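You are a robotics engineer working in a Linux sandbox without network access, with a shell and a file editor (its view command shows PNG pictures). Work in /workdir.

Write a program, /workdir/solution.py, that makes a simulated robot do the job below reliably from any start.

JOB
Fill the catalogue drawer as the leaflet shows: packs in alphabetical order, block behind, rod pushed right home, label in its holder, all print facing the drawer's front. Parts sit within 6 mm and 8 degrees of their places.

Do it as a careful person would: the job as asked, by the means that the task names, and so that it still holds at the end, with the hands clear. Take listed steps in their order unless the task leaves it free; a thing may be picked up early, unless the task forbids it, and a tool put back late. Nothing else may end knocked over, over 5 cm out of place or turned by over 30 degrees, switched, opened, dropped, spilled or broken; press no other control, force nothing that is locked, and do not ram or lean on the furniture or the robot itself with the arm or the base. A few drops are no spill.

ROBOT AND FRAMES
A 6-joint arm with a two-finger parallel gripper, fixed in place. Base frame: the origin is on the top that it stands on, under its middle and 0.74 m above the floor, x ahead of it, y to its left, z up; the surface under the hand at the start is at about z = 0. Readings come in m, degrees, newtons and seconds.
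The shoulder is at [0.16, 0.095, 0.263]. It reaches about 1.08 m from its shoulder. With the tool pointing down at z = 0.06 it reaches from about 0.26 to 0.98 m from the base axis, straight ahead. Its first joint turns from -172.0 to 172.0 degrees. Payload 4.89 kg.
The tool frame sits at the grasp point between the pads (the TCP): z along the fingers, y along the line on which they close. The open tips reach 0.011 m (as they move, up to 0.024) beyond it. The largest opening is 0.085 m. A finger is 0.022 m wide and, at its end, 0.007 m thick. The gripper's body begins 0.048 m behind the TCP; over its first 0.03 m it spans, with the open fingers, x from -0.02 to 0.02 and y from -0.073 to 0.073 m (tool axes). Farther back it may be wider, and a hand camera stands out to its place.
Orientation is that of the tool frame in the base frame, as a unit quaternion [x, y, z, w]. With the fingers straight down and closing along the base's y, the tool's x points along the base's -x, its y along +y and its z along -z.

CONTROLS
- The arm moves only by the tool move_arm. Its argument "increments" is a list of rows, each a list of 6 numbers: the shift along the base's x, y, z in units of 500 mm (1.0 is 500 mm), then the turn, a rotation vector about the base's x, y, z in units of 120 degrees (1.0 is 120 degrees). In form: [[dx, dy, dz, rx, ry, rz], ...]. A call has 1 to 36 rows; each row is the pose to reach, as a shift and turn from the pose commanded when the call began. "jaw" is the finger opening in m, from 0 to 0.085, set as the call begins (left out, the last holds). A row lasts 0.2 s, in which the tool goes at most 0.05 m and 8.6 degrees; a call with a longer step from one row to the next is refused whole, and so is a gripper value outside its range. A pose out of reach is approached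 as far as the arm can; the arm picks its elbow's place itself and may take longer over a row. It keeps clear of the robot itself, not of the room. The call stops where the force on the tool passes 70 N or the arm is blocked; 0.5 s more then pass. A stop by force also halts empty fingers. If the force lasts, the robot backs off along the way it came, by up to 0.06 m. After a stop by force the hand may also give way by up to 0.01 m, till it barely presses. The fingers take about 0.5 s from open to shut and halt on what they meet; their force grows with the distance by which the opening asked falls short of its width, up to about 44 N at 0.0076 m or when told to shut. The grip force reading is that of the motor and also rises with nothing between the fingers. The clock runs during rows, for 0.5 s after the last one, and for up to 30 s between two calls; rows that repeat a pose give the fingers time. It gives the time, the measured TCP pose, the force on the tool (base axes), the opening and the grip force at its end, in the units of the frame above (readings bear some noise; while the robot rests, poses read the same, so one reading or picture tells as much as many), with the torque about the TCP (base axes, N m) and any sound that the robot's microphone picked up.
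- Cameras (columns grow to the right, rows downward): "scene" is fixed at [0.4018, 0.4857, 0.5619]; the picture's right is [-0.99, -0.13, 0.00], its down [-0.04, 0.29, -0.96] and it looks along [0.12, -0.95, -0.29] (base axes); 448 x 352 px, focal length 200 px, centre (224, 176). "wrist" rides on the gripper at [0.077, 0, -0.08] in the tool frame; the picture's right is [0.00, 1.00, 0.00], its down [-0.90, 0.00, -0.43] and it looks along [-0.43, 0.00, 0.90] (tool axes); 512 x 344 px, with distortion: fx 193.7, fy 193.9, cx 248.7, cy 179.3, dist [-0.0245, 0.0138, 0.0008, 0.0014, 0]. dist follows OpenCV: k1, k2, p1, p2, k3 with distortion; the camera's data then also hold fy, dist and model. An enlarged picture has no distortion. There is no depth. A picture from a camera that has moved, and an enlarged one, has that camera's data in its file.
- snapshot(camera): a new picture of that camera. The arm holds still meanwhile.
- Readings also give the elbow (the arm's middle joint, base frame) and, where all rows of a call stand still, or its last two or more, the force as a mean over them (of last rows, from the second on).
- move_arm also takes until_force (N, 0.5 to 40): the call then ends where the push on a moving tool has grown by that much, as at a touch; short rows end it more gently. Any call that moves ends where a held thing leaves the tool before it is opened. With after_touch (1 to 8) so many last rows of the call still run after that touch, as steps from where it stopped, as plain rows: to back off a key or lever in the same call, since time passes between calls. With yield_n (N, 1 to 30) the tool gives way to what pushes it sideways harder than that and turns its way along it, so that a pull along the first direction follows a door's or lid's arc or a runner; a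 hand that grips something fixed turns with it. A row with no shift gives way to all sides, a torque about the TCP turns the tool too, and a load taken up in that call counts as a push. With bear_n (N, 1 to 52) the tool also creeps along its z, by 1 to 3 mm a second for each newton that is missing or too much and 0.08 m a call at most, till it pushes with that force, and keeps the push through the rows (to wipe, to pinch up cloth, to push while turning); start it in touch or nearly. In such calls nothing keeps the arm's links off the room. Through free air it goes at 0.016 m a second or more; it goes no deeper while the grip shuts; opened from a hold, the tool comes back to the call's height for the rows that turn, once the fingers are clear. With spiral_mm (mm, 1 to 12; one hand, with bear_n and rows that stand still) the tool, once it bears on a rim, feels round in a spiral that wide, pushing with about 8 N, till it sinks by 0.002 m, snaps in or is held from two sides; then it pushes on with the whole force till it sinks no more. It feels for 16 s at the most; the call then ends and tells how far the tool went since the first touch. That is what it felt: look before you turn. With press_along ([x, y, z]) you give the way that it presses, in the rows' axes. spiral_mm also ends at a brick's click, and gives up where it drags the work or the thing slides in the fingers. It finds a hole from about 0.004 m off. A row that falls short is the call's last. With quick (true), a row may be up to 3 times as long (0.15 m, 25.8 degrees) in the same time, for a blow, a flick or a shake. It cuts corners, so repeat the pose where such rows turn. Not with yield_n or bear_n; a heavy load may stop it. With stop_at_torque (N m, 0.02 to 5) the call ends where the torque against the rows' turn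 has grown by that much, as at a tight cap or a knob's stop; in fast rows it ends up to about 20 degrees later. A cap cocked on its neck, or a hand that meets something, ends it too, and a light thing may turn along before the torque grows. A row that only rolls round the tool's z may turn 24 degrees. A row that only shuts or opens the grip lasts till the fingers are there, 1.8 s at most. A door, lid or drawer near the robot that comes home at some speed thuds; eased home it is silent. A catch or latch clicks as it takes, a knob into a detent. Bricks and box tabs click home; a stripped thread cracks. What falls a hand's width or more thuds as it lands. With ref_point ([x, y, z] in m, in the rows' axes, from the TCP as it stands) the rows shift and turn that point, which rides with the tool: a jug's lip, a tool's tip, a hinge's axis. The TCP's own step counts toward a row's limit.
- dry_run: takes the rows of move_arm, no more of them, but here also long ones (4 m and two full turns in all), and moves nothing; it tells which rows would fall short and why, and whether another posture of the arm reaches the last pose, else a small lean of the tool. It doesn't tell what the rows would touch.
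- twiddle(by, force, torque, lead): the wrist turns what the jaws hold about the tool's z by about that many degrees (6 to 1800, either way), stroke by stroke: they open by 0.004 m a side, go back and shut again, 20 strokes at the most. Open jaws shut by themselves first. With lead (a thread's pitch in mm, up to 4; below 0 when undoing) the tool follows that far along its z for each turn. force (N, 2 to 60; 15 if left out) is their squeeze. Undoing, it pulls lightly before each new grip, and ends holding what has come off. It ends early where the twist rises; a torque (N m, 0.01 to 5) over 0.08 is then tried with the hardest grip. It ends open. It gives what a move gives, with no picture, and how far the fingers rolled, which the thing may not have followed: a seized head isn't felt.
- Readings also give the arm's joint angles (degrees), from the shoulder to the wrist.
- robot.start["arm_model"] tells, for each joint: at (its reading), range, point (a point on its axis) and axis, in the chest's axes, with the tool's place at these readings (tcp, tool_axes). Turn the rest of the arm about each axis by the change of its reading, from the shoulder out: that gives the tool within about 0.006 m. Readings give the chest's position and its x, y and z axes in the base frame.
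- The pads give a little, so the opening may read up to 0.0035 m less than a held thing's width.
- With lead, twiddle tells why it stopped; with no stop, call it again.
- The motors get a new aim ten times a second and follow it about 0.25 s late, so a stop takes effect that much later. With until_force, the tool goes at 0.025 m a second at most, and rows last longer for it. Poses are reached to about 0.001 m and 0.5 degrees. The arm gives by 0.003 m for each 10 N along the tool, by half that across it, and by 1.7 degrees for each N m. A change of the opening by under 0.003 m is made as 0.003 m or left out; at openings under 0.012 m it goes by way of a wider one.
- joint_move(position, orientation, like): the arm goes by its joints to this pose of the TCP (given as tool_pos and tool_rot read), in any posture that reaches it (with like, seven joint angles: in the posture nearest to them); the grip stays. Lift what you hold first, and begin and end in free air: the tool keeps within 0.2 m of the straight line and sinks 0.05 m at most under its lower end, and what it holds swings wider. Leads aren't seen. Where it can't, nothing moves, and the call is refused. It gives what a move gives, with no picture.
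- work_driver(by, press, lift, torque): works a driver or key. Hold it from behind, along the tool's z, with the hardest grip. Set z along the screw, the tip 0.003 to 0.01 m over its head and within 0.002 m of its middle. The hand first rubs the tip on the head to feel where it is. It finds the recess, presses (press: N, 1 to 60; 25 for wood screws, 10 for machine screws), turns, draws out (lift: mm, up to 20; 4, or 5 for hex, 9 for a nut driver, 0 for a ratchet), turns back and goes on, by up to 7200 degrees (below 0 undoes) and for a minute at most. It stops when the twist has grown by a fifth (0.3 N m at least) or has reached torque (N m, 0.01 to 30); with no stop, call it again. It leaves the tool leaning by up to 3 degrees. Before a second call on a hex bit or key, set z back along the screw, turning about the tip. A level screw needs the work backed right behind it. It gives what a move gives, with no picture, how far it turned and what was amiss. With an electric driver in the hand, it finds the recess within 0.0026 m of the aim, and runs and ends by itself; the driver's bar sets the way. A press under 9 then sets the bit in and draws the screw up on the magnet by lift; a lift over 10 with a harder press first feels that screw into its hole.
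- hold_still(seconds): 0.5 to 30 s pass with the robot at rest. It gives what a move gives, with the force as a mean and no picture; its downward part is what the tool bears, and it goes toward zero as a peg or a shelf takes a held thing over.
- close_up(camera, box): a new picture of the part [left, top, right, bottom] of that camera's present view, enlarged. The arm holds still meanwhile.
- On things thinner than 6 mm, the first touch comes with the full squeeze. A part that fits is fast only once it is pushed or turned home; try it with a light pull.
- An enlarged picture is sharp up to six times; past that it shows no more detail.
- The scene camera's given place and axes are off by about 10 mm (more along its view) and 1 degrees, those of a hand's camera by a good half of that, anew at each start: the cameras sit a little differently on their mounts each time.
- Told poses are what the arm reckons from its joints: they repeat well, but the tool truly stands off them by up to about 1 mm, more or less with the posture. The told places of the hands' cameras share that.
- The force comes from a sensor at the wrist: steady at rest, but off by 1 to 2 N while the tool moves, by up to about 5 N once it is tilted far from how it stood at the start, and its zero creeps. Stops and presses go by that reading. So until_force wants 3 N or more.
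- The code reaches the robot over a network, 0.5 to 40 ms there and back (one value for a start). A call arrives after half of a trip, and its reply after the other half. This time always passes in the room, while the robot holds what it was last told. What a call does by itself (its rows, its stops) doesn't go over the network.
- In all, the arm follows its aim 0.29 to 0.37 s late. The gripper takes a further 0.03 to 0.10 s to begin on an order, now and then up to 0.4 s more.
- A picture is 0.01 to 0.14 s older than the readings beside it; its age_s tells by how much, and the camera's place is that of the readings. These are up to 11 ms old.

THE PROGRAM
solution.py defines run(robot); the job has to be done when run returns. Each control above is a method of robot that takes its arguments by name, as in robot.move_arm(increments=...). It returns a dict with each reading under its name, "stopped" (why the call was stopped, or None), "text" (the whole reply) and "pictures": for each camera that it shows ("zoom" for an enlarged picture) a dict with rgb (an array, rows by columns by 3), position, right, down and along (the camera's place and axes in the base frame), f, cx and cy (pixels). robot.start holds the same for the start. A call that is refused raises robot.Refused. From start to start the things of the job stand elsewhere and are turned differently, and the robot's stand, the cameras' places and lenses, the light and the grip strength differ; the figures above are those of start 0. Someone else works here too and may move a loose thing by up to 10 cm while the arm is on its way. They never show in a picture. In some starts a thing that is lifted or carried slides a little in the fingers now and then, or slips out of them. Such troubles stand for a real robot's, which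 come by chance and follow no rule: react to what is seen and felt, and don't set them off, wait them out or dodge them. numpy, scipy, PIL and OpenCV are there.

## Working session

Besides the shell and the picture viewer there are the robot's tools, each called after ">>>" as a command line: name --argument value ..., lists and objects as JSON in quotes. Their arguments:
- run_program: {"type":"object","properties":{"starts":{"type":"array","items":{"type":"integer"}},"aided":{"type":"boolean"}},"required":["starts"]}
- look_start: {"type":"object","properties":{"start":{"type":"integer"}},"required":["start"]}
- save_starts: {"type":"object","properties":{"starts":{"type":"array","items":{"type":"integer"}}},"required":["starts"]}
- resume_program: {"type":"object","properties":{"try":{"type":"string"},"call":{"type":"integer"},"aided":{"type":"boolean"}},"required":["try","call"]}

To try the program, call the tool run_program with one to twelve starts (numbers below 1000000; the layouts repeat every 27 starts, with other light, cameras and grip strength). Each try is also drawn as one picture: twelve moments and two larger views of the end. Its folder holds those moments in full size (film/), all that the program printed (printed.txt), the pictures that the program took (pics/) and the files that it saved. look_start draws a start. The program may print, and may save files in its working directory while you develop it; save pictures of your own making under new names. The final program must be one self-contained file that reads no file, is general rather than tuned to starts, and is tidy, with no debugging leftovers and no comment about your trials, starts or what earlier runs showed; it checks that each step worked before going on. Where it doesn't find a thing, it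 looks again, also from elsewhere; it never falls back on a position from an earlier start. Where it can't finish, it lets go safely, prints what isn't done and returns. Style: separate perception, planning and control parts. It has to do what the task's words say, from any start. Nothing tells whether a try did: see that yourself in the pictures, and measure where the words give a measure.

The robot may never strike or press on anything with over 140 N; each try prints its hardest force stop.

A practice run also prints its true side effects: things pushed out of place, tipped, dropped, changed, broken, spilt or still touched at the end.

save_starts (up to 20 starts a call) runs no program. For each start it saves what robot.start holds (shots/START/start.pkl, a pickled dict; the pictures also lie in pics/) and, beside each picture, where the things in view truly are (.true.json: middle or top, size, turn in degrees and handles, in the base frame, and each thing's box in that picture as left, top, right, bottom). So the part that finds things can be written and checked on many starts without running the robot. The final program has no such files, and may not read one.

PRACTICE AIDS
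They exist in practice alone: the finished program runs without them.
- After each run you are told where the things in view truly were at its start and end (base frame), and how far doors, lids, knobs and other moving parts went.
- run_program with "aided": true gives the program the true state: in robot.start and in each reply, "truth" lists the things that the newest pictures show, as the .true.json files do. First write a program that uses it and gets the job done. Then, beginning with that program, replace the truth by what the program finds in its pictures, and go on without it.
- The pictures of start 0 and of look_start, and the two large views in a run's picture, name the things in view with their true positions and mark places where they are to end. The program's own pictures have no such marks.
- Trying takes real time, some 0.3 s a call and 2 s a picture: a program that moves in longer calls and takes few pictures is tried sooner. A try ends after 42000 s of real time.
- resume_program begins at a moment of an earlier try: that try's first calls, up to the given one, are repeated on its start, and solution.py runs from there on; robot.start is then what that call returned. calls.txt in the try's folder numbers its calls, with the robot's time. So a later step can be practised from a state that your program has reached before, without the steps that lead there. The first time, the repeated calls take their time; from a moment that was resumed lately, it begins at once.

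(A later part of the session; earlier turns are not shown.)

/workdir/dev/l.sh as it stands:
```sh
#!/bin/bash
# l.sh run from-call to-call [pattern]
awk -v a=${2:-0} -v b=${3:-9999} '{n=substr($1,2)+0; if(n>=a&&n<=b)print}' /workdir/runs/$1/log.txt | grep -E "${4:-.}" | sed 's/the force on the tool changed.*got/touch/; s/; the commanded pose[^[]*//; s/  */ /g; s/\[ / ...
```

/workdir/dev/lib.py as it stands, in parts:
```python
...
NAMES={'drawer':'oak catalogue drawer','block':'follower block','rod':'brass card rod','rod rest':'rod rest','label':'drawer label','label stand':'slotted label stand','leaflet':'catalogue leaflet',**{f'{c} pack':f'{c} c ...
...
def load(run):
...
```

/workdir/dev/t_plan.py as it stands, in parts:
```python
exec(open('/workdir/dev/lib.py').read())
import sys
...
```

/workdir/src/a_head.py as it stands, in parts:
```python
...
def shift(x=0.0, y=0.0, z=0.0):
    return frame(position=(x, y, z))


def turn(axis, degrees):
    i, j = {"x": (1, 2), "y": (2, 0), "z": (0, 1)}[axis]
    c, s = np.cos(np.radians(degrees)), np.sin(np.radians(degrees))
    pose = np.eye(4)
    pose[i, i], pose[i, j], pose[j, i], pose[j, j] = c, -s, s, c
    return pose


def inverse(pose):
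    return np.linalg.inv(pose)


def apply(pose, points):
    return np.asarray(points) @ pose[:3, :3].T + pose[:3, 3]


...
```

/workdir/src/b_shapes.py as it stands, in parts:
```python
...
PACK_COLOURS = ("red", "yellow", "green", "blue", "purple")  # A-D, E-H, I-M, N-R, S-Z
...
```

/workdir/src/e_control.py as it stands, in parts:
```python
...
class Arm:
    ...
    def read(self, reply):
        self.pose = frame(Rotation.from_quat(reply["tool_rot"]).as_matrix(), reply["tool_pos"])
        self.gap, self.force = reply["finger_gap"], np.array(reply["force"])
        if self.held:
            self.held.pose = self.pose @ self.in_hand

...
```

View /workdir/runs/022_start0/film.png

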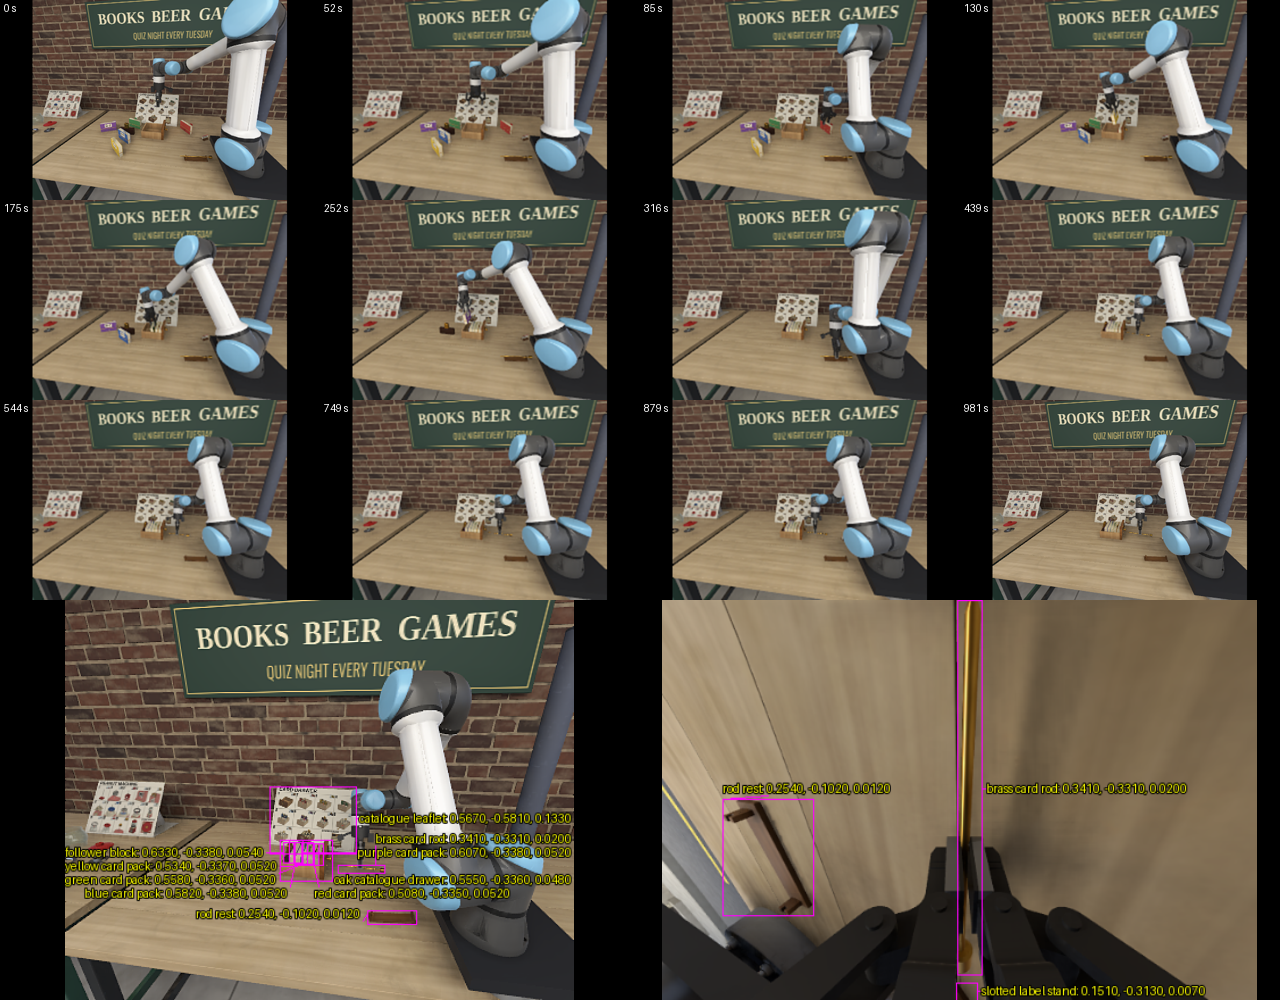

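```bash
cd /workdir && for r in 022_start9 022_start11; do echo == $r; dev/l.sh $r 0 999 'SETBACK|SOUND|SHORT|SETDOWN|SLIDE' | head -20; n=$(grep 'STEP start_rod' runs/$r/log.txt | sed 's/\[\([0-9]*\).*/\1/'); dev/l.sh $r $n $((n+85)); done
```

```text
== 022_start9
[45 91] SETBACK the drawer is not where it was
[142 291] SETBACK the block met something on its way in
[152 308] SLIDE [-0.07 -0.04 -0.87 -0.04 -0.02 15. ] cpu 36
[203 417] SETBACK there is no room for the rod
[254 528] SETBACK the drawer is not where it was
[258 533] SETBACK the drawer is not where it was
[262 538] SETBACK the drawer is not where it was
[266 544] SETBACK the drawer is not where it was
[270 549] SETBACK the drawer is not where it was
[274 554] SETBACK the drawer is not where it was
[278 559] SETBACK the drawer is not where it was
[282 564] SETBACK the drawer is not where it was
[152 308] measure block 0.61 [-1.6 1.98 0.04 0. 0. 0.06] R[-2.3 156.9 54. ] y-179.0 t0
[152 308] STEP start_rod cpu 36
[152 308] SLIDE [-0.07 -0.04 -0.87 -0.04 -0.02 15. ] cpu 36
[154 311] accept drawer [0.53] [565.84 -163.99 49.12] -95.9 T[564. -166. 48.] y-96.0 t0
[157 317] gripped drawer 0.0181 [-2. 0. 0.9]
[161 323] accept drawer [0.47] [569.6 -165.46 48.11] -82.3 T[568. -168. 48.] y-82.0 t0
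[164 328] accept rod [0.36] [261.55 -290.41 19.97] 18.5 T[260. -290. 20.] y-71.0 t0
[167 338] gripped rod 0.0044 [-0.1 0.5 0.9]
[170 344] accept drawer [0.61] [569.69 -169.19 48.19] -82.5 T[568. -168. 48.] y-82.0 t0
[174 352] hand rod 0.43 [0.07 -0.77 -0.75 0. 0.79 -0.32] gap 0.0044 [362.02 -197.16 16.55] nom [361.86 -196.4 17.3 ] T[360. -197. 18.] y-83.0 t1
[179 365] settled [-0.43 -0.11 -0.06 -0.27 0.23 0.12] [-0.07 0.21 -0.4 ]
[180 367] STOP row 11: touch [2.0, -0.4, -0.8] [0.4039, -0.19, 0.0341] 0.0044
[186 381] settled [-0.94 -0.14 2.24 0.06 -0.14 -0.22] [-0.19 -0.68 -0.9 ]
[187 383] STOP row 9: touch [0.0, 0.1, -0.2] [0.3981, -0.1906, 0.0375] 0.0044
[189 387] settled [0.16 0.53 -2.66 0.06 -0.14 -0.22] [0.02 -0.61 -0.4 ]
[190 389] STOP row 11: touch [1.9, 0.9, -0.1] [0.4033, -0.1901, 0.0325] 0.0044
[193 396] settled [-0.89 0.26 4.74 0.06 -0.14 -0.22] [0.05 -0.41 -0.1 ]
[194 398] STOP row 8: touch [-0.4, 0.0, -0.7] [0.3976, -0.1903, 0.0393] 0.0044
[200 411] settled [-0.35 0.49 -4.86 0.06 -0.14 -0.22] [-0.36 -0.46 -0.6 ]
[201 413] STOP row 9: touch [-0.6, 0.1, -0.5] [0.3995, -0.1912, 0.0302] 0.0044
[203 417] SETBACK there is no room for the rod
[206 422] accept drawer [0.62] [570.12 -169.05 48.31] -82.5 T[569. -168. 48.] y-82.0 t0
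[210 430] hand rod 0.44 [-0.75 -0.42 -1.42 0.01 1.54 -0.27] gap 0.0044 [361.05 -196.39 16.57] nom [361.72 -195.88 17.99] T[360. -196. 18.] y-82.0 t1
[215 443] settled [-0.43 0.22 0.52 -0.07 0.16 -0.07] [-0.74 0.5 -0.6 ]
[216 446] STOP row 10: touch [1.6, 0.5, -0.6] [0.4028, -0.1902, 0.0351] 0.0044
[218 450] settled [-0.58 0. 2.62 -0.2 -0.06 -0.07] [-0.47 0.26 -0.4 ]
[219 452] STOP row 8: touch [-0.1, 0.2, -0.1] [0.398, -0.1911, 0.0378] 0.0044
[225 465] settled [-0.31 -0.24 -1.78 -0.2 -0.06 -0.07] [0.09 -0.11 -0.2 ]
[226 468] front [-0.3 -3.09 0.8 ]
[227 472] red [-0.77 -3.53 -0.1 ]
[228 475] started [-0.69 0.38 -2.37 -0.09 -0.07 0.04] [-0.98 -3.6 0.5 ]
[230 478] STEP thread_rod cpu 40
[234 485] accept drawer [0.63] [570.61 -171.35 48.42] -82.4 T[570. -167. 48.] y-82.0 t0
[235 485] measure rod 0.37 [-0.98 -0.18 0. -0. 0. 0.43] R[-0.1 -52.5 13. ] y0.0 t3
== 022_start11
[42 80] SETBACK the drawer is not where it was
[101 192] SETBACK the blue pack slipped out of the fingers
[156 310] SLIDE [-0.01 -0.01 -0.31 -0.01 -0.09 15. ] cpu 37
[209 422] SETBACK there is no room for the rod
[303 628] SETBACK the label does not go into its holder
[334 682] SETBACK the label does not go into its holder
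[362 729] SETBACK the label does not go into its holder
[393 783] SETBACK the label does not go into its holder
[431 847] SETBACK the label does not go into its holder
[461 898] SETBACK the label does not go into its holder
[488 945] SETBACK the label does not go into its holder
[492 951] SETBACK the label slipped out of the fingers
[156 310] measure block 0.47 [-0.14 2.28 0.04 -0. 0. 0.01] R[-0.4 154.8 54. ] y-180.0 t0
[156 310] STEP start_rod cpu 37
[156 310] SLIDE [-0.01 -0.01 -0.31 -0.01 -0.09 15. ] cpu 37
[159 317] accept drawer [0.61] [306.08 474.17 48.23] -9.8 T[306. 475. 48.] y-10.0 t0
[162 323] gripped drawer 0.0179 [0.3 -0.1 0.1]
[166 329] accept drawer [0.6] [307.69 476.28 48.03] 4.0 T[307. 477. 48.] y4.0 t0
[169 334] accept rod [0.46] [245.76 146.79 19.97] 92.3 T[247. 148. 20.] y2.0 t0
[171 336] accept rod [0.5] [245.66 146.77 19.96] 92.2 T[247. 148. 20.] y2.0 t0
[174 346] gripped rod 0.0048 [0.4 -1. -0.7]
[177 351] accept drawer [0.59] [306.8 476.07 48.12] 4.2 T[307. 477. 48.] y4.0 t0
[181 359] hand rod 0.41 [1.1 0.55 -0.9 -0.01 1.14 0.39] gap 0.0048 [321.41 268.37 15.74] nom [322.03 267.31 16.64] T[322. 268. 17.] y4.0 t4
[186 372] settled [0.34 0.09 -0.5 -0.36 -0.07 0.01] [-0.31 -1.48 -1. ]
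[187 375] STOP row 11: touch [-0.4, 0.7, -1.8] [0.3232, 0.3086, 0.0368] 0.0048
[193 387] settled [-0.48 -0.56 2.93 -0.12 -0.15 0. ] [0.66 -1.95 -0.6 ]
[194 390] STOP row 8: touch [0.4, -2.4, -1.0] [0.3248, 0.3024, 0.0404] 0.0048
[196 393] settled [-0.13 0.11 -2.67 -0.12 -0.15 0. ] [0.3 -1.33 -0.9 ]
[197 396] STOP row 14: touch [-0.9, 0.9, -1.7] [0.3235, 0.3119, 0.0355] 0.0048
[203 410] settled [-0.76 -0.24 4.53 -0.12 -0.15 0. ] [0.38 -1.73 -0.3 ]
[204 412] STOP row 8: touch [0.1, -1.9, -0.3] [0.3244, 0.3022, 0.0424] 0.0048
[206 416] settled [0.16 -0.11 -5.47 -0.12 -0.15 0. ] [-0.2 -1.39 -0.5 ]
[207 418] STOP row 11: touch [-1.3, 0.2, 0.4] [0.3242, 0.3074, 0.0333] 0.0048
[209 422] SETBACK there is no room for the rod
[212 428] accept drawer [0.58] [306.47 476.23 48.17] 4.2 T[307. 477. 48.] y4.0 t0
[216 435] hand rod 0.4 [1.54 0.44 -0.31 -0.03 1.11 0.37] gap 0.0048 [322.18 266.77 17.68] nom [322.73 265.26 17.96] T[323. 266. 19.] y4.0 t9
[217 439] settled [-0.46 0.04 0.16 -0.05 0.03 0.14] [0.78 -1.66 -0.4 ]
[218 442] STOP row 12: touch [0.4, 0.4, -1.0] [0.3234, 0.3081, 0.0371] 0.0048
[222 450] settled [-0.67 -0.1 2.54 -0.21 0.03 0.14] [0.1 -1.41 -0.7 ]
[223 453] STOP row 8: touch [0.4, -1.5, -0.3] [0.3248, 0.3026, 0.0403] 0.0048
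[225 456] settled [0.04 -0.06 -2.26 -0.21 0.03 0.14] [0.52 -1.14 -1.4 ]
[226 459] STOP row 12: touch [-0.7, 1.2, -0.5] [0.3233, 0.3104, 0.0355] 0.0048
[228 463] settled [-1.43 -0.09 5.15 -0.04 0.2 0.08] [0.71 -1.25 -1.2 ]
[229 466] STOP row 9: touch [0.2, -1.0, -1.0] [0.3242, 0.3028, 0.0428] 0.0048
[234 476] settled [0.19 0.09 -4.55 -0.04 0.2 0.08] [0.36 -1.93 -0.2 ]
[235 480] front [-0.27 -4.99 0.3 ]
[236 483] red [0.15 -4.82 0.2 ]
[237 486] started [-0.89 0.03 -4.72 0.12 0.17 0.24] [-0.34 -3.28 0.1 ]
[239 489] STEP thread_rod cpu 41
```

```bash
cd /workdir && cat > dev/hist.py <<'EOF'
exec(open('/workdir/dev/lib.py').read())
import sys
run=sys.argv[1];lo=int(sys.argv[2]);hi=int(sys.argv[3]) if len(sys.argv)>3 else 9999;last=None;T={}
for f in sorted(glob.glob(f'/workdir/runs/{run}/s*.pkl')):
    n=int(re.findall(r'(\d+)\.pkl',f)[0])
    if not lo<=n<=hi: continue
    d=pickle.load(open(f,'rb'));T={t['name']:t for t in d['truth'] or []};D=T.get(NAMES['drawer'])
    if not D: continue
    P=inverse(shift(*D['centre'][:2])@turn('z',D['yaw'])@shift(y=-.0777))
    s=f"D{D['centre'][:2]} {D['yaw']} "+' '.join(f"{k[:3]}{tuple(np.round(apply(P,T[NAMES[k]]['centre'])*1000).astype(int).tolist()[:3 if k in('rod','label') else 2])}" for k in [c+' pack' for c in PACK_COLOURS]+['block','rod','label'] if NAMES[k] in T)
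    if s!=last: print(n,s.replace(', ',','))
    last=s
EOF
python dev/hist.py 022_start9 150 260; dev/l.sh 022_start9 235 258; python dev/hist.py 022_start11 155 275;  dev/l.sh 022_start11 240 305
```

```text
151 D[0.564,-0.166] -96.0 red(-1,30) yel(1,55) gre(1,80) blu(-1,107) pur(1,130) blo(-2,157) rod(155,-212,20) lab(317,-176,22)
161 D[0.568,-0.168] -82.0 red(-1,31) yel(1,55) gre(1,81) blu(-1,107) pur(1,131) blo(-1,158) rod(78,-244,20) lab(244,-248,22)
170 D[0.568,-0.168] -82.0 red(-1,31) yel(1,55) gre(1,81) blu(-1,107) pur(1,131) blo(-1,158) rod(-3,2,153) lab(244,-248,22)
173 D[0.568,-0.168] -82.0 red(-1,31) yel(1,55) gre(1,81) blu(-1,107) pur(1,131) blo(-1,158) rod(0,-132,18) lab(244,-248,22)
206 D[0.569,-0.168] -82.0 red(-2,30) yel(1,54) gre(1,80) blu(-1,106) pur(1,130) blo(-1,157) rod(-1,1,153) lab(244,-249,22)
209 D[0.569,-0.168] -82.0 red(-2,30) yel(1,54) gre(1,80) blu(-1,106) pur(1,130) blo(-1,157) rod(-1,-133,18) lab(244,-249,22)
234 D[0.57,-0.167] -82.0 red(0,34) yel(1,58) gre(2,83) blu(0,107) pur(1,131) blo(0,156) rod(0,-53,13) lab(245,-251,22)
254 D[0.571,-0.168] -82.0 red(-1,37) yel(1,61) gre(1,85) blu(-2,109) pur(1,133) blo(-1,157) rod(1,54,17) lab(244,-251,22)
[235 485] measure rod 0.37 [-0.98 -0.18 0. -0. 0. 0.43] R[-0.1 -52.5 13. ] y0.0 t3
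[239 498] gripped rod 0.0155 [0.1 -0.8 0.7]
[241 502] feed 59 [-1.14 -3.28 -0.5 ] [0. 0. 0.]
[242 504] feed 72 [-1.53 -3.93 -0.8 ] [0. 0. 0.]
[243 507] feed 86 [-1.08 -4.29 -0.7 ] [-0.07 0. 0. ]
[244 509] feed 100 [-1.76 -4.1 -0.6 ] [-0.07 0. 0. ]
[245 511] feed 113 [-2.29 -4.33 -0.3 ] [-0.18 0. 0. ]
[246 513] feed 127 [-2.12 -3.75 -0.6 ] [-0.4 0. 0. ]
[247 516] feed 140 [-2.34 -3.92 -0.3 ] [-0.58 0. 0. ]
[248 518] feed 154 [-1.95 -3.27 -0.6 ] [-0.81 0. 0. ]
[254 528] REJECT drawer [0.29] [572.24 -172.13 48.42] -82.2 T[571. -168. 48.] y-82.0 t0
[254 528] SETBACK the drawer is not where it was
[256 530] accept drawer [0.56] [573.29 -170.15 48.62] -82.1 T[571. -168. 48.] y-82.0 t0
[258 533] REJECT drawer [0.28] [572.06 -172.29 48.62] -81.9 T[571. -168. 48.] y-82.0 t0
[258 533] SETBACK the drawer is not where it was
155 D[0.306,0.475] -10.0 red(0,30) yel(0,54) gre(0,81) blu(1,106) pur(-1,130) blo(0,155) rod(-1,-255,20) lab(107,-329,22)
166 D[0.307,0.477] 4.0 red(1,30) yel(0,55) gre(1,81) blu(1,106) pur(0,130) blo(0,156) rod(-83,-246,20) lab(5,-345,22)
177 D[0.307,0.477] 4.0 red(1,30) yel(0,55) gre(1,81) blu(1,106) pur(0,130) blo(0,156) rod(1,3,153) lab(5,-345,22)
180 D[0.307,0.477] 4.0 red(1,30) yel(0,55) gre(1,81) blu(1,106) pur(0,130) blo(0,156) rod(0,-132,17) lab(5,-345,22)
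212 D[0.307,0.477] 4.0 red(1,30) yel(0,55) gre(1,81) blu(1,107) pur(0,130) blo(0,156) rod(1,1,154) lab(5,-345,22)
215 D[0.307,0.477] 4.0 red(1,30) yel(0,55) gre(1,81) blu(1,107) pur(0,130) blo(0,156) rod(1,-134,19) lab(5,-345,22)
243 D[0.307,0.477] 4.0 red(1,34) yel(1,58) gre(1,82) blu(1,107) pur(0,131) blo(1,157) rod(1,-53,13) lab(5,-345,22)
263 D[0.307,0.478] 4.0 red(0,37) yel(0,61) gre(0,85) blu(1,109) pur(0,133) blo(1,157) rod(0,56,17) lab(4,-346,22)
272 D[0.307,0.479] 4.0 red(0,38) yel(0,62) gre(1,86) blu(1,110) pur(0,134) blo(1,158) rod(0,79,17) lab(4,-347,22)
[243 497] accept drawer [0.69] [307.1 477.16 48.23] 4.0 T[307. 477. 48.] y4.0 t0
[244 497] measure rod 0.48 [-1.97 -0.94 0.01 -0. 0. 0.42] R[0.9 -52.7 13. ] y0.0 t9
[248 511] gripped rod 0.016 [1.1 -1.2 1.1]
[250 515] feed 58 [0.01 -2.71 -0.8 ] [0. 0. 0.]
[251 517] feed 72 [-0.02 -3.1 -1.6 ] [0. 0. 0.]
[252 520] feed 85 [0.19 -3.02 -1.3 ] [0. 0. -0.08]
[253 522] feed 99 [0.28 -3.13 -0.9 ] [0. 0. -0.1]
[254 524] feed 113 [-0.43 -3.28 -1.3 ] [0. 0. -0.1]
[255 526] feed 127 [0.41 -2.73 -1. ] [0. 0. -0.12]
[256 528] feed 140 [0.15 -3.52 -1.2 ] [0. 0. -0.12]
[257 531] feed 154 [0.59 -2.95 -1.1 ] [0. 0. -0.12]
[263 540] accept drawer [0.35] [306.17 477.48 48.4 ] 4.1 T[307. 478. 48.] y4.0 t0
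[264 540] measure rod 0.5 [0.18 0.94 -0.01 0. -0. 0.3 ] R[0.5 55.6 17. ] y0.0 t7
[264 540] STEP push_rod cpu 42
[268 558] home [0.86 -7.48 1.99]
[272 566] accept drawer [0.34] [306.06 479.11 48.55] 4.1 T[307. 479. 48.] y4.0 t0
[273 566] measure rod 0.5 [-0.45 0.51 -0.01 0. 0. -0.3 ] R[0.1 78.7 17. ] y-1.0 t7
[273 566] STEP insert_label cpu 43
[275 570] accept label [0.72] [340.84 55.67 22.09] -119.3 T[341. 56. 22.] y-119.0 t0
[277 573] accept label [0.43] [340.86 56.44 22.11] -119.3 T[341. 56. 22.] y-119.0 t0
[280 583] gripped label 0.0019 [0.5 -0.1 -0.4]
[283 591] accept drawer [0.45] [306.52 479.73 48.79] 3.9 T[307. 479. 48.] y4.0 t0
[284 591] hand label 0.29 [-3.92 0.8 -0.18 0.26 1.86 -1.07] gap 0.0019 [308.12 400.58 139.34] nom [311.57 400.11 139.54] T[312. 400. 139.] y4.0 t0
[285 594] settled [0.03 -0.1 0.14 -0.23 -0.07 -0.16]
[286 597] STOP row 11: touch [0.7, 0.9, -0.2] [0.3115, 0.4, 0.141] 0.0019
[290 604] settled [-0.21 -0.69 0.04 -0.23 -0.07 -0.16]
[291 606] STOP row 9: touch [0.6, 0.9, 0.2] [0.3113, 0.3995, 0.1417] 0.0019
[295 613] settled [-0.02 0.6 -0.26 -0.23 -0.07 -0.16]
[296 616] STOP row 11: touch [0.6, 0.4, -0.2] [0.3114, 0.4007, 0.1407] 0.0019
[298 619] settled [1.14 -0.08 -0.36 -0.23 -0.07 -0.16]
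[299 622] STOP row 11: touch [0.7, 0.3, -0.4] [0.3126, 0.4001, 0.1409] 0.0019
[301 625] settled [-1.18 -0.22 -0.06 -0.23 -0.07 -0.16]
[302 627] STOP row 9: touch [0.5, 1.0, -0.4] [0.3108, 0.3999, 0.1417] 0.0019
[303 628] SETBACK the label does not go into its holder
```

```bash
cd /workdir && cat dev/mont.py; ls runs/022_start11 | grep -E 'v(18|21|28|29|30|31)' ; ls runs/022_start9 | grep -E 'v25'; python dev/mont.py pics/m.png 2 0 0.62 runs/022_start11/v284_hand.jpg runs/022_start11/v283_drawer.jpg runs/022_start9/v254_drawer_no.jpg runs/022_start11/v263_drawer.jpg
```

```text
import sys,numpy as np
from PIL import Image
# mont.py out cols rot scale files...
out,cols,rot,sc=sys.argv[1],int(sys.argv[2]),int(sys.argv[3]),float(sys.argv[4]); F=sys.argv[5:]
from PIL import ImageDraw
I=[Image.open(f).convert('RGB').rotate(rot,expand=True) for f in F]
I=[i.resize((int(i.width*sc),int(i.height*sc)),Image.LANCZOS) for i in I]
w=max(i.width for i in I);h=max(i.height for i in I)
M=Image.new('RGB',(w*cols,h*((len(I)+cols-1)//cols)))
for k,i in enumerate(I):
    ImageDraw.Draw(i).text((2,2),F[k].split('/')[-1][:-4],fill=(255,0,255))
    M.paste(i,(k%cols*w,k//cols*h))
M.save(out)
v181_hand.jpg
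v181_hand2.jpg
v212_drawer.jpg
v216_hand.jpg
v216_hand2.jpg
v283_drawer.jpg
v284_hand.jpg
v306_drawer.jpg
v308_drawer.jpg
v309_hand.jpg
v254_drawer_no.jpg
v256_drawer.jpg
v258_drawer_no.jpg
```

View /workdir/pics/m.png

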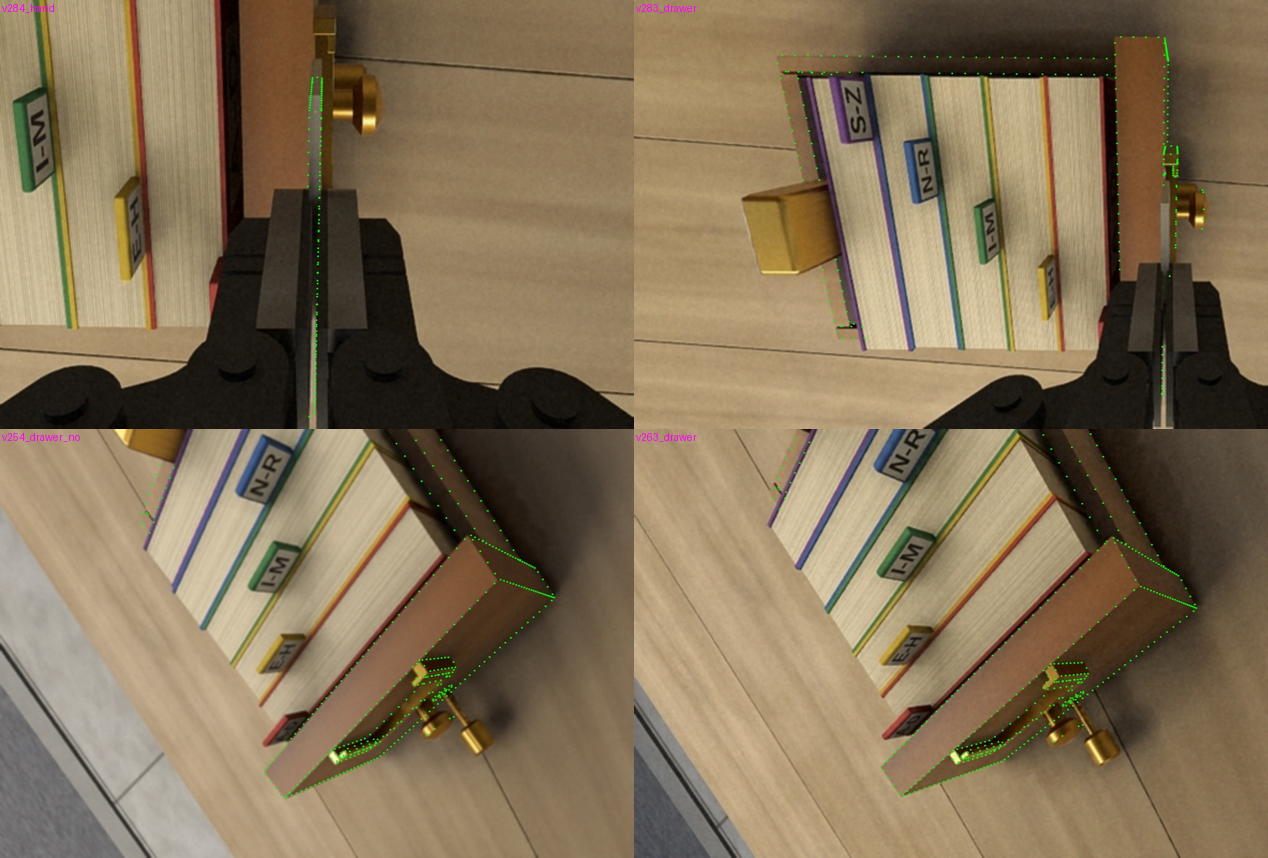

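```bash
cd /workdir && dev/l.sh 022_start9 0 150 'accept|REJ|hand' | cut -c1-150; grep -h REJECT runs/02*/log.txt | cut -c1-60 | sed 's/  */ /g' | awk '{print $4,$5,$6}' | tr '\n' ';'
```

```text
[18 37] accept drawer [0.63] [516.58 -233.24 48.29] -93.8 T[516. -233. 48.] y-94.0 t0
[29 61] accept rod rest [0.6 0.6 0.6] [258.68 -293.47 11.57] 18.7 T[259. -290. 12.] y-161.0 t0
[31 65] accept rod [0.33 0.32] [258.75 -293.38 19.99] 18.7 T[260. -290. 20.] y-71.0 t0
[33 68] REJECT label stand [0.05 0.05 0.03] [445.53 -321.81 6.35] 179.7 T[279. -455. 7.] y-175.0 t0
[35 71] accept label stand [0.78 0.78 0.78] [278.04 -458.45 6.29] 4.5 T[279. -455. 7.] y-175.0 t0
[37 74] accept label [0.45 0.4 0.17] [278.53 -458.35 22.01] -175.5 T[279. -455. 22.] y-175.0 t0
[39 77] accept red pack [0.66 0.53] [393.31 -373.22 46.04] -167.6 T[392. -372. 46.] y-167.0 t0
[45 91] REJECT drawer [0.05] [538.98 -219.66 48.97] -89.9 T[564. -166. 48.] y-96.0 t0
[47 93] REJECT drawer [0.03] [539.58 -225.09 48.97] -97.5 T[564. -166. 48.] y-96.0 t0
[50 96] accept drawer [0.58 0.19 0.16] [565.73 -162.71 48.45] -95.7 T[564. -166. 48.] y-96.0 t0
[52 98] accept drawer [0.61] [566.2 -163.69 48.75] -95.9 T[564. -166. 48.] y-96.0 t0
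[53 98] hand red pack 0.72 [0.58 0.27 -1.11 -0.41 0.51 0.09] gap 0.0239 [548.81 -161.82 168.05] nom [548.55 -160.81 169.27] T[548. -163. 169.] y-95.0 
[61 116] accept drawer [0.49] [566.13 -163.41 49.2 ] -95.8 T[564. -165. 48.] y-96.0 t0
[64 121] accept yellow pack [0.57 0.48] [890.93 -158.36 46.07] -167.4 T[892. -160. 46.] y-167.0 t0
[70 135] accept drawer [0.47] [561.81 -167.78 48.83] -95.9 T[564. -165. 48.] y-96.0 t0
[71 135] hand yellow pack 0.71 [0.77 -0.78 -1.32 -0.23 -0.54 0.18] gap 0.0239 [569.31 -164.32 168.69] nom [570.2 -164.07 169.86] T[570. -164. 169.] y-
[79 154] accept drawer [0.58] [560.98 -166.57 48.69] -96.0 T[564. -166. 48.] y-96.0 t0
[82 158] accept green pack [0.69 0.57] [814.72 -430.08 46. ] 156.5 T[815. -431. 46.] y157.0 t0
[88 173] accept drawer [0.46] [561.93 -167.54 48.7 ] -96.0 T[564. -166. 48.] y-96.0 t0
[89 173] hand green pack 0.57 [0.07 -0.65 -0.82 -0.36 -0.42 -0.06] gap 0.0235 [586.05 -168.89 168.14] nom [586.55 -169.21 168.87] T[587. -168. 169.] y
[96 192] accept drawer [0.57] [560.84 -166.52 48.68] -96.0 T[564. -166. 48.] y-96.0 t0
[99 194] accept blue pack [0.63 0.5 ] [743.96 -171.9 46.06] 36.3 T[745. -172. 46.] y37.0 t0
[105 210] accept drawer [0.65] [566.24 -163.39 48.32] -96.0 T[564. -166. 48.] y-96.0 t0
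[106 210] hand blue pack 0.66 [-1.29 1.18 -0.97 0.37 0.71 -0.3 ] gap 0.0235 [609.46 -171.04 167.96] nom [608.73 -171.7 169.1 ] T[609. -172. 169.] y-96
[113 228] accept drawer [0.61] [565.76 -163.45 48.71] -95.9 T[564. -166. 48.] y-96.0 t0
[116 232] accept purple pack [0.66 0.54] [909.75 -268.79 45.96] 155.6 T[910. -270. 46.] y156.0 t0
[122 247] accept drawer [0.44] [561.65 -167.68 49.18] -96.1 T[564. -166. 48.] y-96.0 t0
[123 247] hand purple pack 0.57 [1.15 -0.84 -1.38 -0.07 -0.58 -0.26] gap 0.0235 [634.93 -171.84 167.91] nom [636.04 -171.27 169.11] T[636. -171. 168.]
[130 265] accept drawer [0.62] [560.69 -166.19 49.32] -96.1 T[564. -166. 48.] y-96.0 t0
[133 269] accept block [0.62] [702.97 -318.06 47.81] -27.1 T[704. -320. 48.] y153.0 t0
[139 282] accept drawer [0.63] [567.11 -162.8 49.22] -95.8 T[564. -166. 48.] y-96.0 t0
[140 282] hand block 0.73 [-0.68 0.26 0.79 -0.53 0.88 -0.21] gap 0.0181 [644.15 -175.03 171.37] nom [643.46 -174.91 170.59] T[643. -176. 170.] y84.0 t
[144 292] accept drawer [0.59] [567.37 -162.71 49.16] -95.8 T[564. -166. 48.] y-96.0 t0
[145 292] hand block 0.64 [-1.22 1.08 -4.64 -0.2 1.27 -0.29] gap 0.0181 [650.03 -170.51 164.66] nom [648.74 -170.5 169.3 ] T[649. -172. 164.] y84.0 t1
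rod [0.22 0.19];rod [0.29] [;rod [] [-155.19;rod [0.09 0.09];rod [0.22 0.2;rod [0.19 0.17];rod [0.23 0.22];rod [0.22] [174.73;drawer [0.1] [268.28;drawer [0.17] [265.19;label stand [0.05;drawer [0.05] [;drawer [0.03] [;drawer [0.29] [;drawer [0.28] [;drawer [0.28] [;drawer [0.28] [;drawer [0.27] [;drawer [0.27] [;drawer [0.29] [;drawer [0.29] [;
```

```bash
cd /workdir && python dev/hist.py 022_start9 10 50 | cut -c1-40; ls runs/022_start9/s0[12]*; cat dev/t_cal.py
```

```text
11 D[0.516,-0.233] -94.0 red(147,-36) ye
13 D[0.516,-0.233] -94.0 red(147,-36) ye
15 D[0.516,-0.233] -94.0 red(147,-36) ye
20 D[0.526,-0.219] -94.0 red(162,-45) ye
22 D[0.564,-0.166] -96.0 red(223,-72) ye
35 D[0.564,-0.166] -96.0 red(223,-72) ye
45 D[0.564,-0.166] -96.0 red(71,26) yel(
47 D[0.564,-0.166] -96.0 red(124,47) yel
48 D[0.564,-0.166] -96.0 red(124,47) yel
50 D[0.564,-0.166] -96.0 red(52,85) yel(
runs/022_start9/s011.pkl
runs/022_start9/s013.pkl
runs/022_start9/s015.pkl
runs/022_start9/s016.pkl
runs/022_start9/s018.pkl
runs/022_start9/s020.pkl
runs/022_start9/s022.pkl
runs/022_start9/s024.pkl
runs/022_start9/s027.pkl
runs/022_start9/s029.pkl
exec(open('/workdir/dev/lib.py').read())
OFF={};ST={}
for run in RUNS:
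    lens,S,TR=load(run);W=World()
    for th in W.things[:-1]: th.pose=true_pose(th,TR)
    f=[s for s in S if s.tag=='fingers'][0]
    calibrate_on_fingers(f);o0=lens.offset.copy()
    sg=lambda th:(th.shape,th.pose,W.solids(th),[s for s in S if s.tag=='zoom '+NAMES[th.name]])
    t0=time.time();P=calibrate_on_things(f,[sg(W.drawer)]);o1=lens.offset.copy();e1=tw(inverse(W.drawer.pose)@P[0]);t1=time.time()-t0
    L=[W.drawer,W.packs[0],W.packs[1],W.packs[4],W.block]
    P=calibrate_on_things(f,[sg(t) for t in L]);P=calibrate_on_things(f,[sg(t) for t in L])
    print(run[-8:],tw(o0),tw(o1),tw(lens.offset),round(t1,1));print('     ',e1,*[tw(inverse(t.pose)@p)[[0,1,2,5]] for t,p in zip(L,P)])
    OFF[run]=lens.offset
pickle.dump(OFF,open('/workdir/dev/off.pkl','wb'))
```

```bash
cd /workdir && dev/l.sh 022_start1 0 999 'SETBACK|SOUND|SHORT|SETDOWN|SLIDE' | head -5; dev/l.sh 022_start1 143 162; ls runs/022_start1 | grep -E 'v1[456]'
```

```text
[94 197] SOUND heard: thud
[94 197] SETBACK the blue pack slipped out of the fingers
[150 318] SETBACK the rod is not where it was
[158 340] SETBACK the rod slipped out of the fingers
[162 346] SETBACK the rod cannot be picked up where it lies
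[147 312] accept drawer [0.72] [293.25 510.33 50.45] 8.1 T[293. 510. 48.] y8.0 t0
[148 312] measure block 0.41 [1. 1.25 0.04 0. -0. -1.69] R[-0.2 155.5 54. ] y0.0 t0
[148 312] STEP start_rod cpu 34
[150 318] REJECT rod [0.22] [174.73 177.64 20. ] 56.5 T[173. 178. 20.] y-34.0 t0
[150 318] SETBACK the rod is not where it was
[152 321] accept rod [0.43] [173.43 177.21 19.99] 56.3 T[173. 178. 20.] y-34.0 t0
[154 326] accept rod [0.34] [173.57 177.36 19.99] 56.1 T[173. 178. 20.] y-34.0 t0
[157 336] gripped rod 0.0047 [0.8 0.1 -0.2]
[158 340] STOP row 14: the held thing left the tool[0.6, -0.1, 0.0] [0.1658, 0.1655, 0.1501] 0.0
[158 340] SETBACK the rod slipped out of the fingers
[162 346] accept rod [0.64 0.53 0.5 ] [178.72 182.84 5.3 ] 21.6 T[179. 183. 9.] y111.0 t157
[162 346] SETBACK the rod cannot be picked up where it lies
v140_drawer.jpg
v141_hand.jpg
v147_drawer.jpg
v148_in.jpg
v150_rod_no.jpg
v152_rod.jpg
v154_rod.jpg
v162_rod.jpg
v164_rod.jpg
v166_rod.jpg
v168_rod.jpg
```

```bash
cd /workdir && python dev/mont.py pics/m.png 2 0 0.5 runs/022_start1/v150_rod_no.jpg runs/022_start1/v162_rod.jpg runs/022_start11/v181_hand.jpg runs/022_start11/v181_hand2.jpg
```

```text
(no output)
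```

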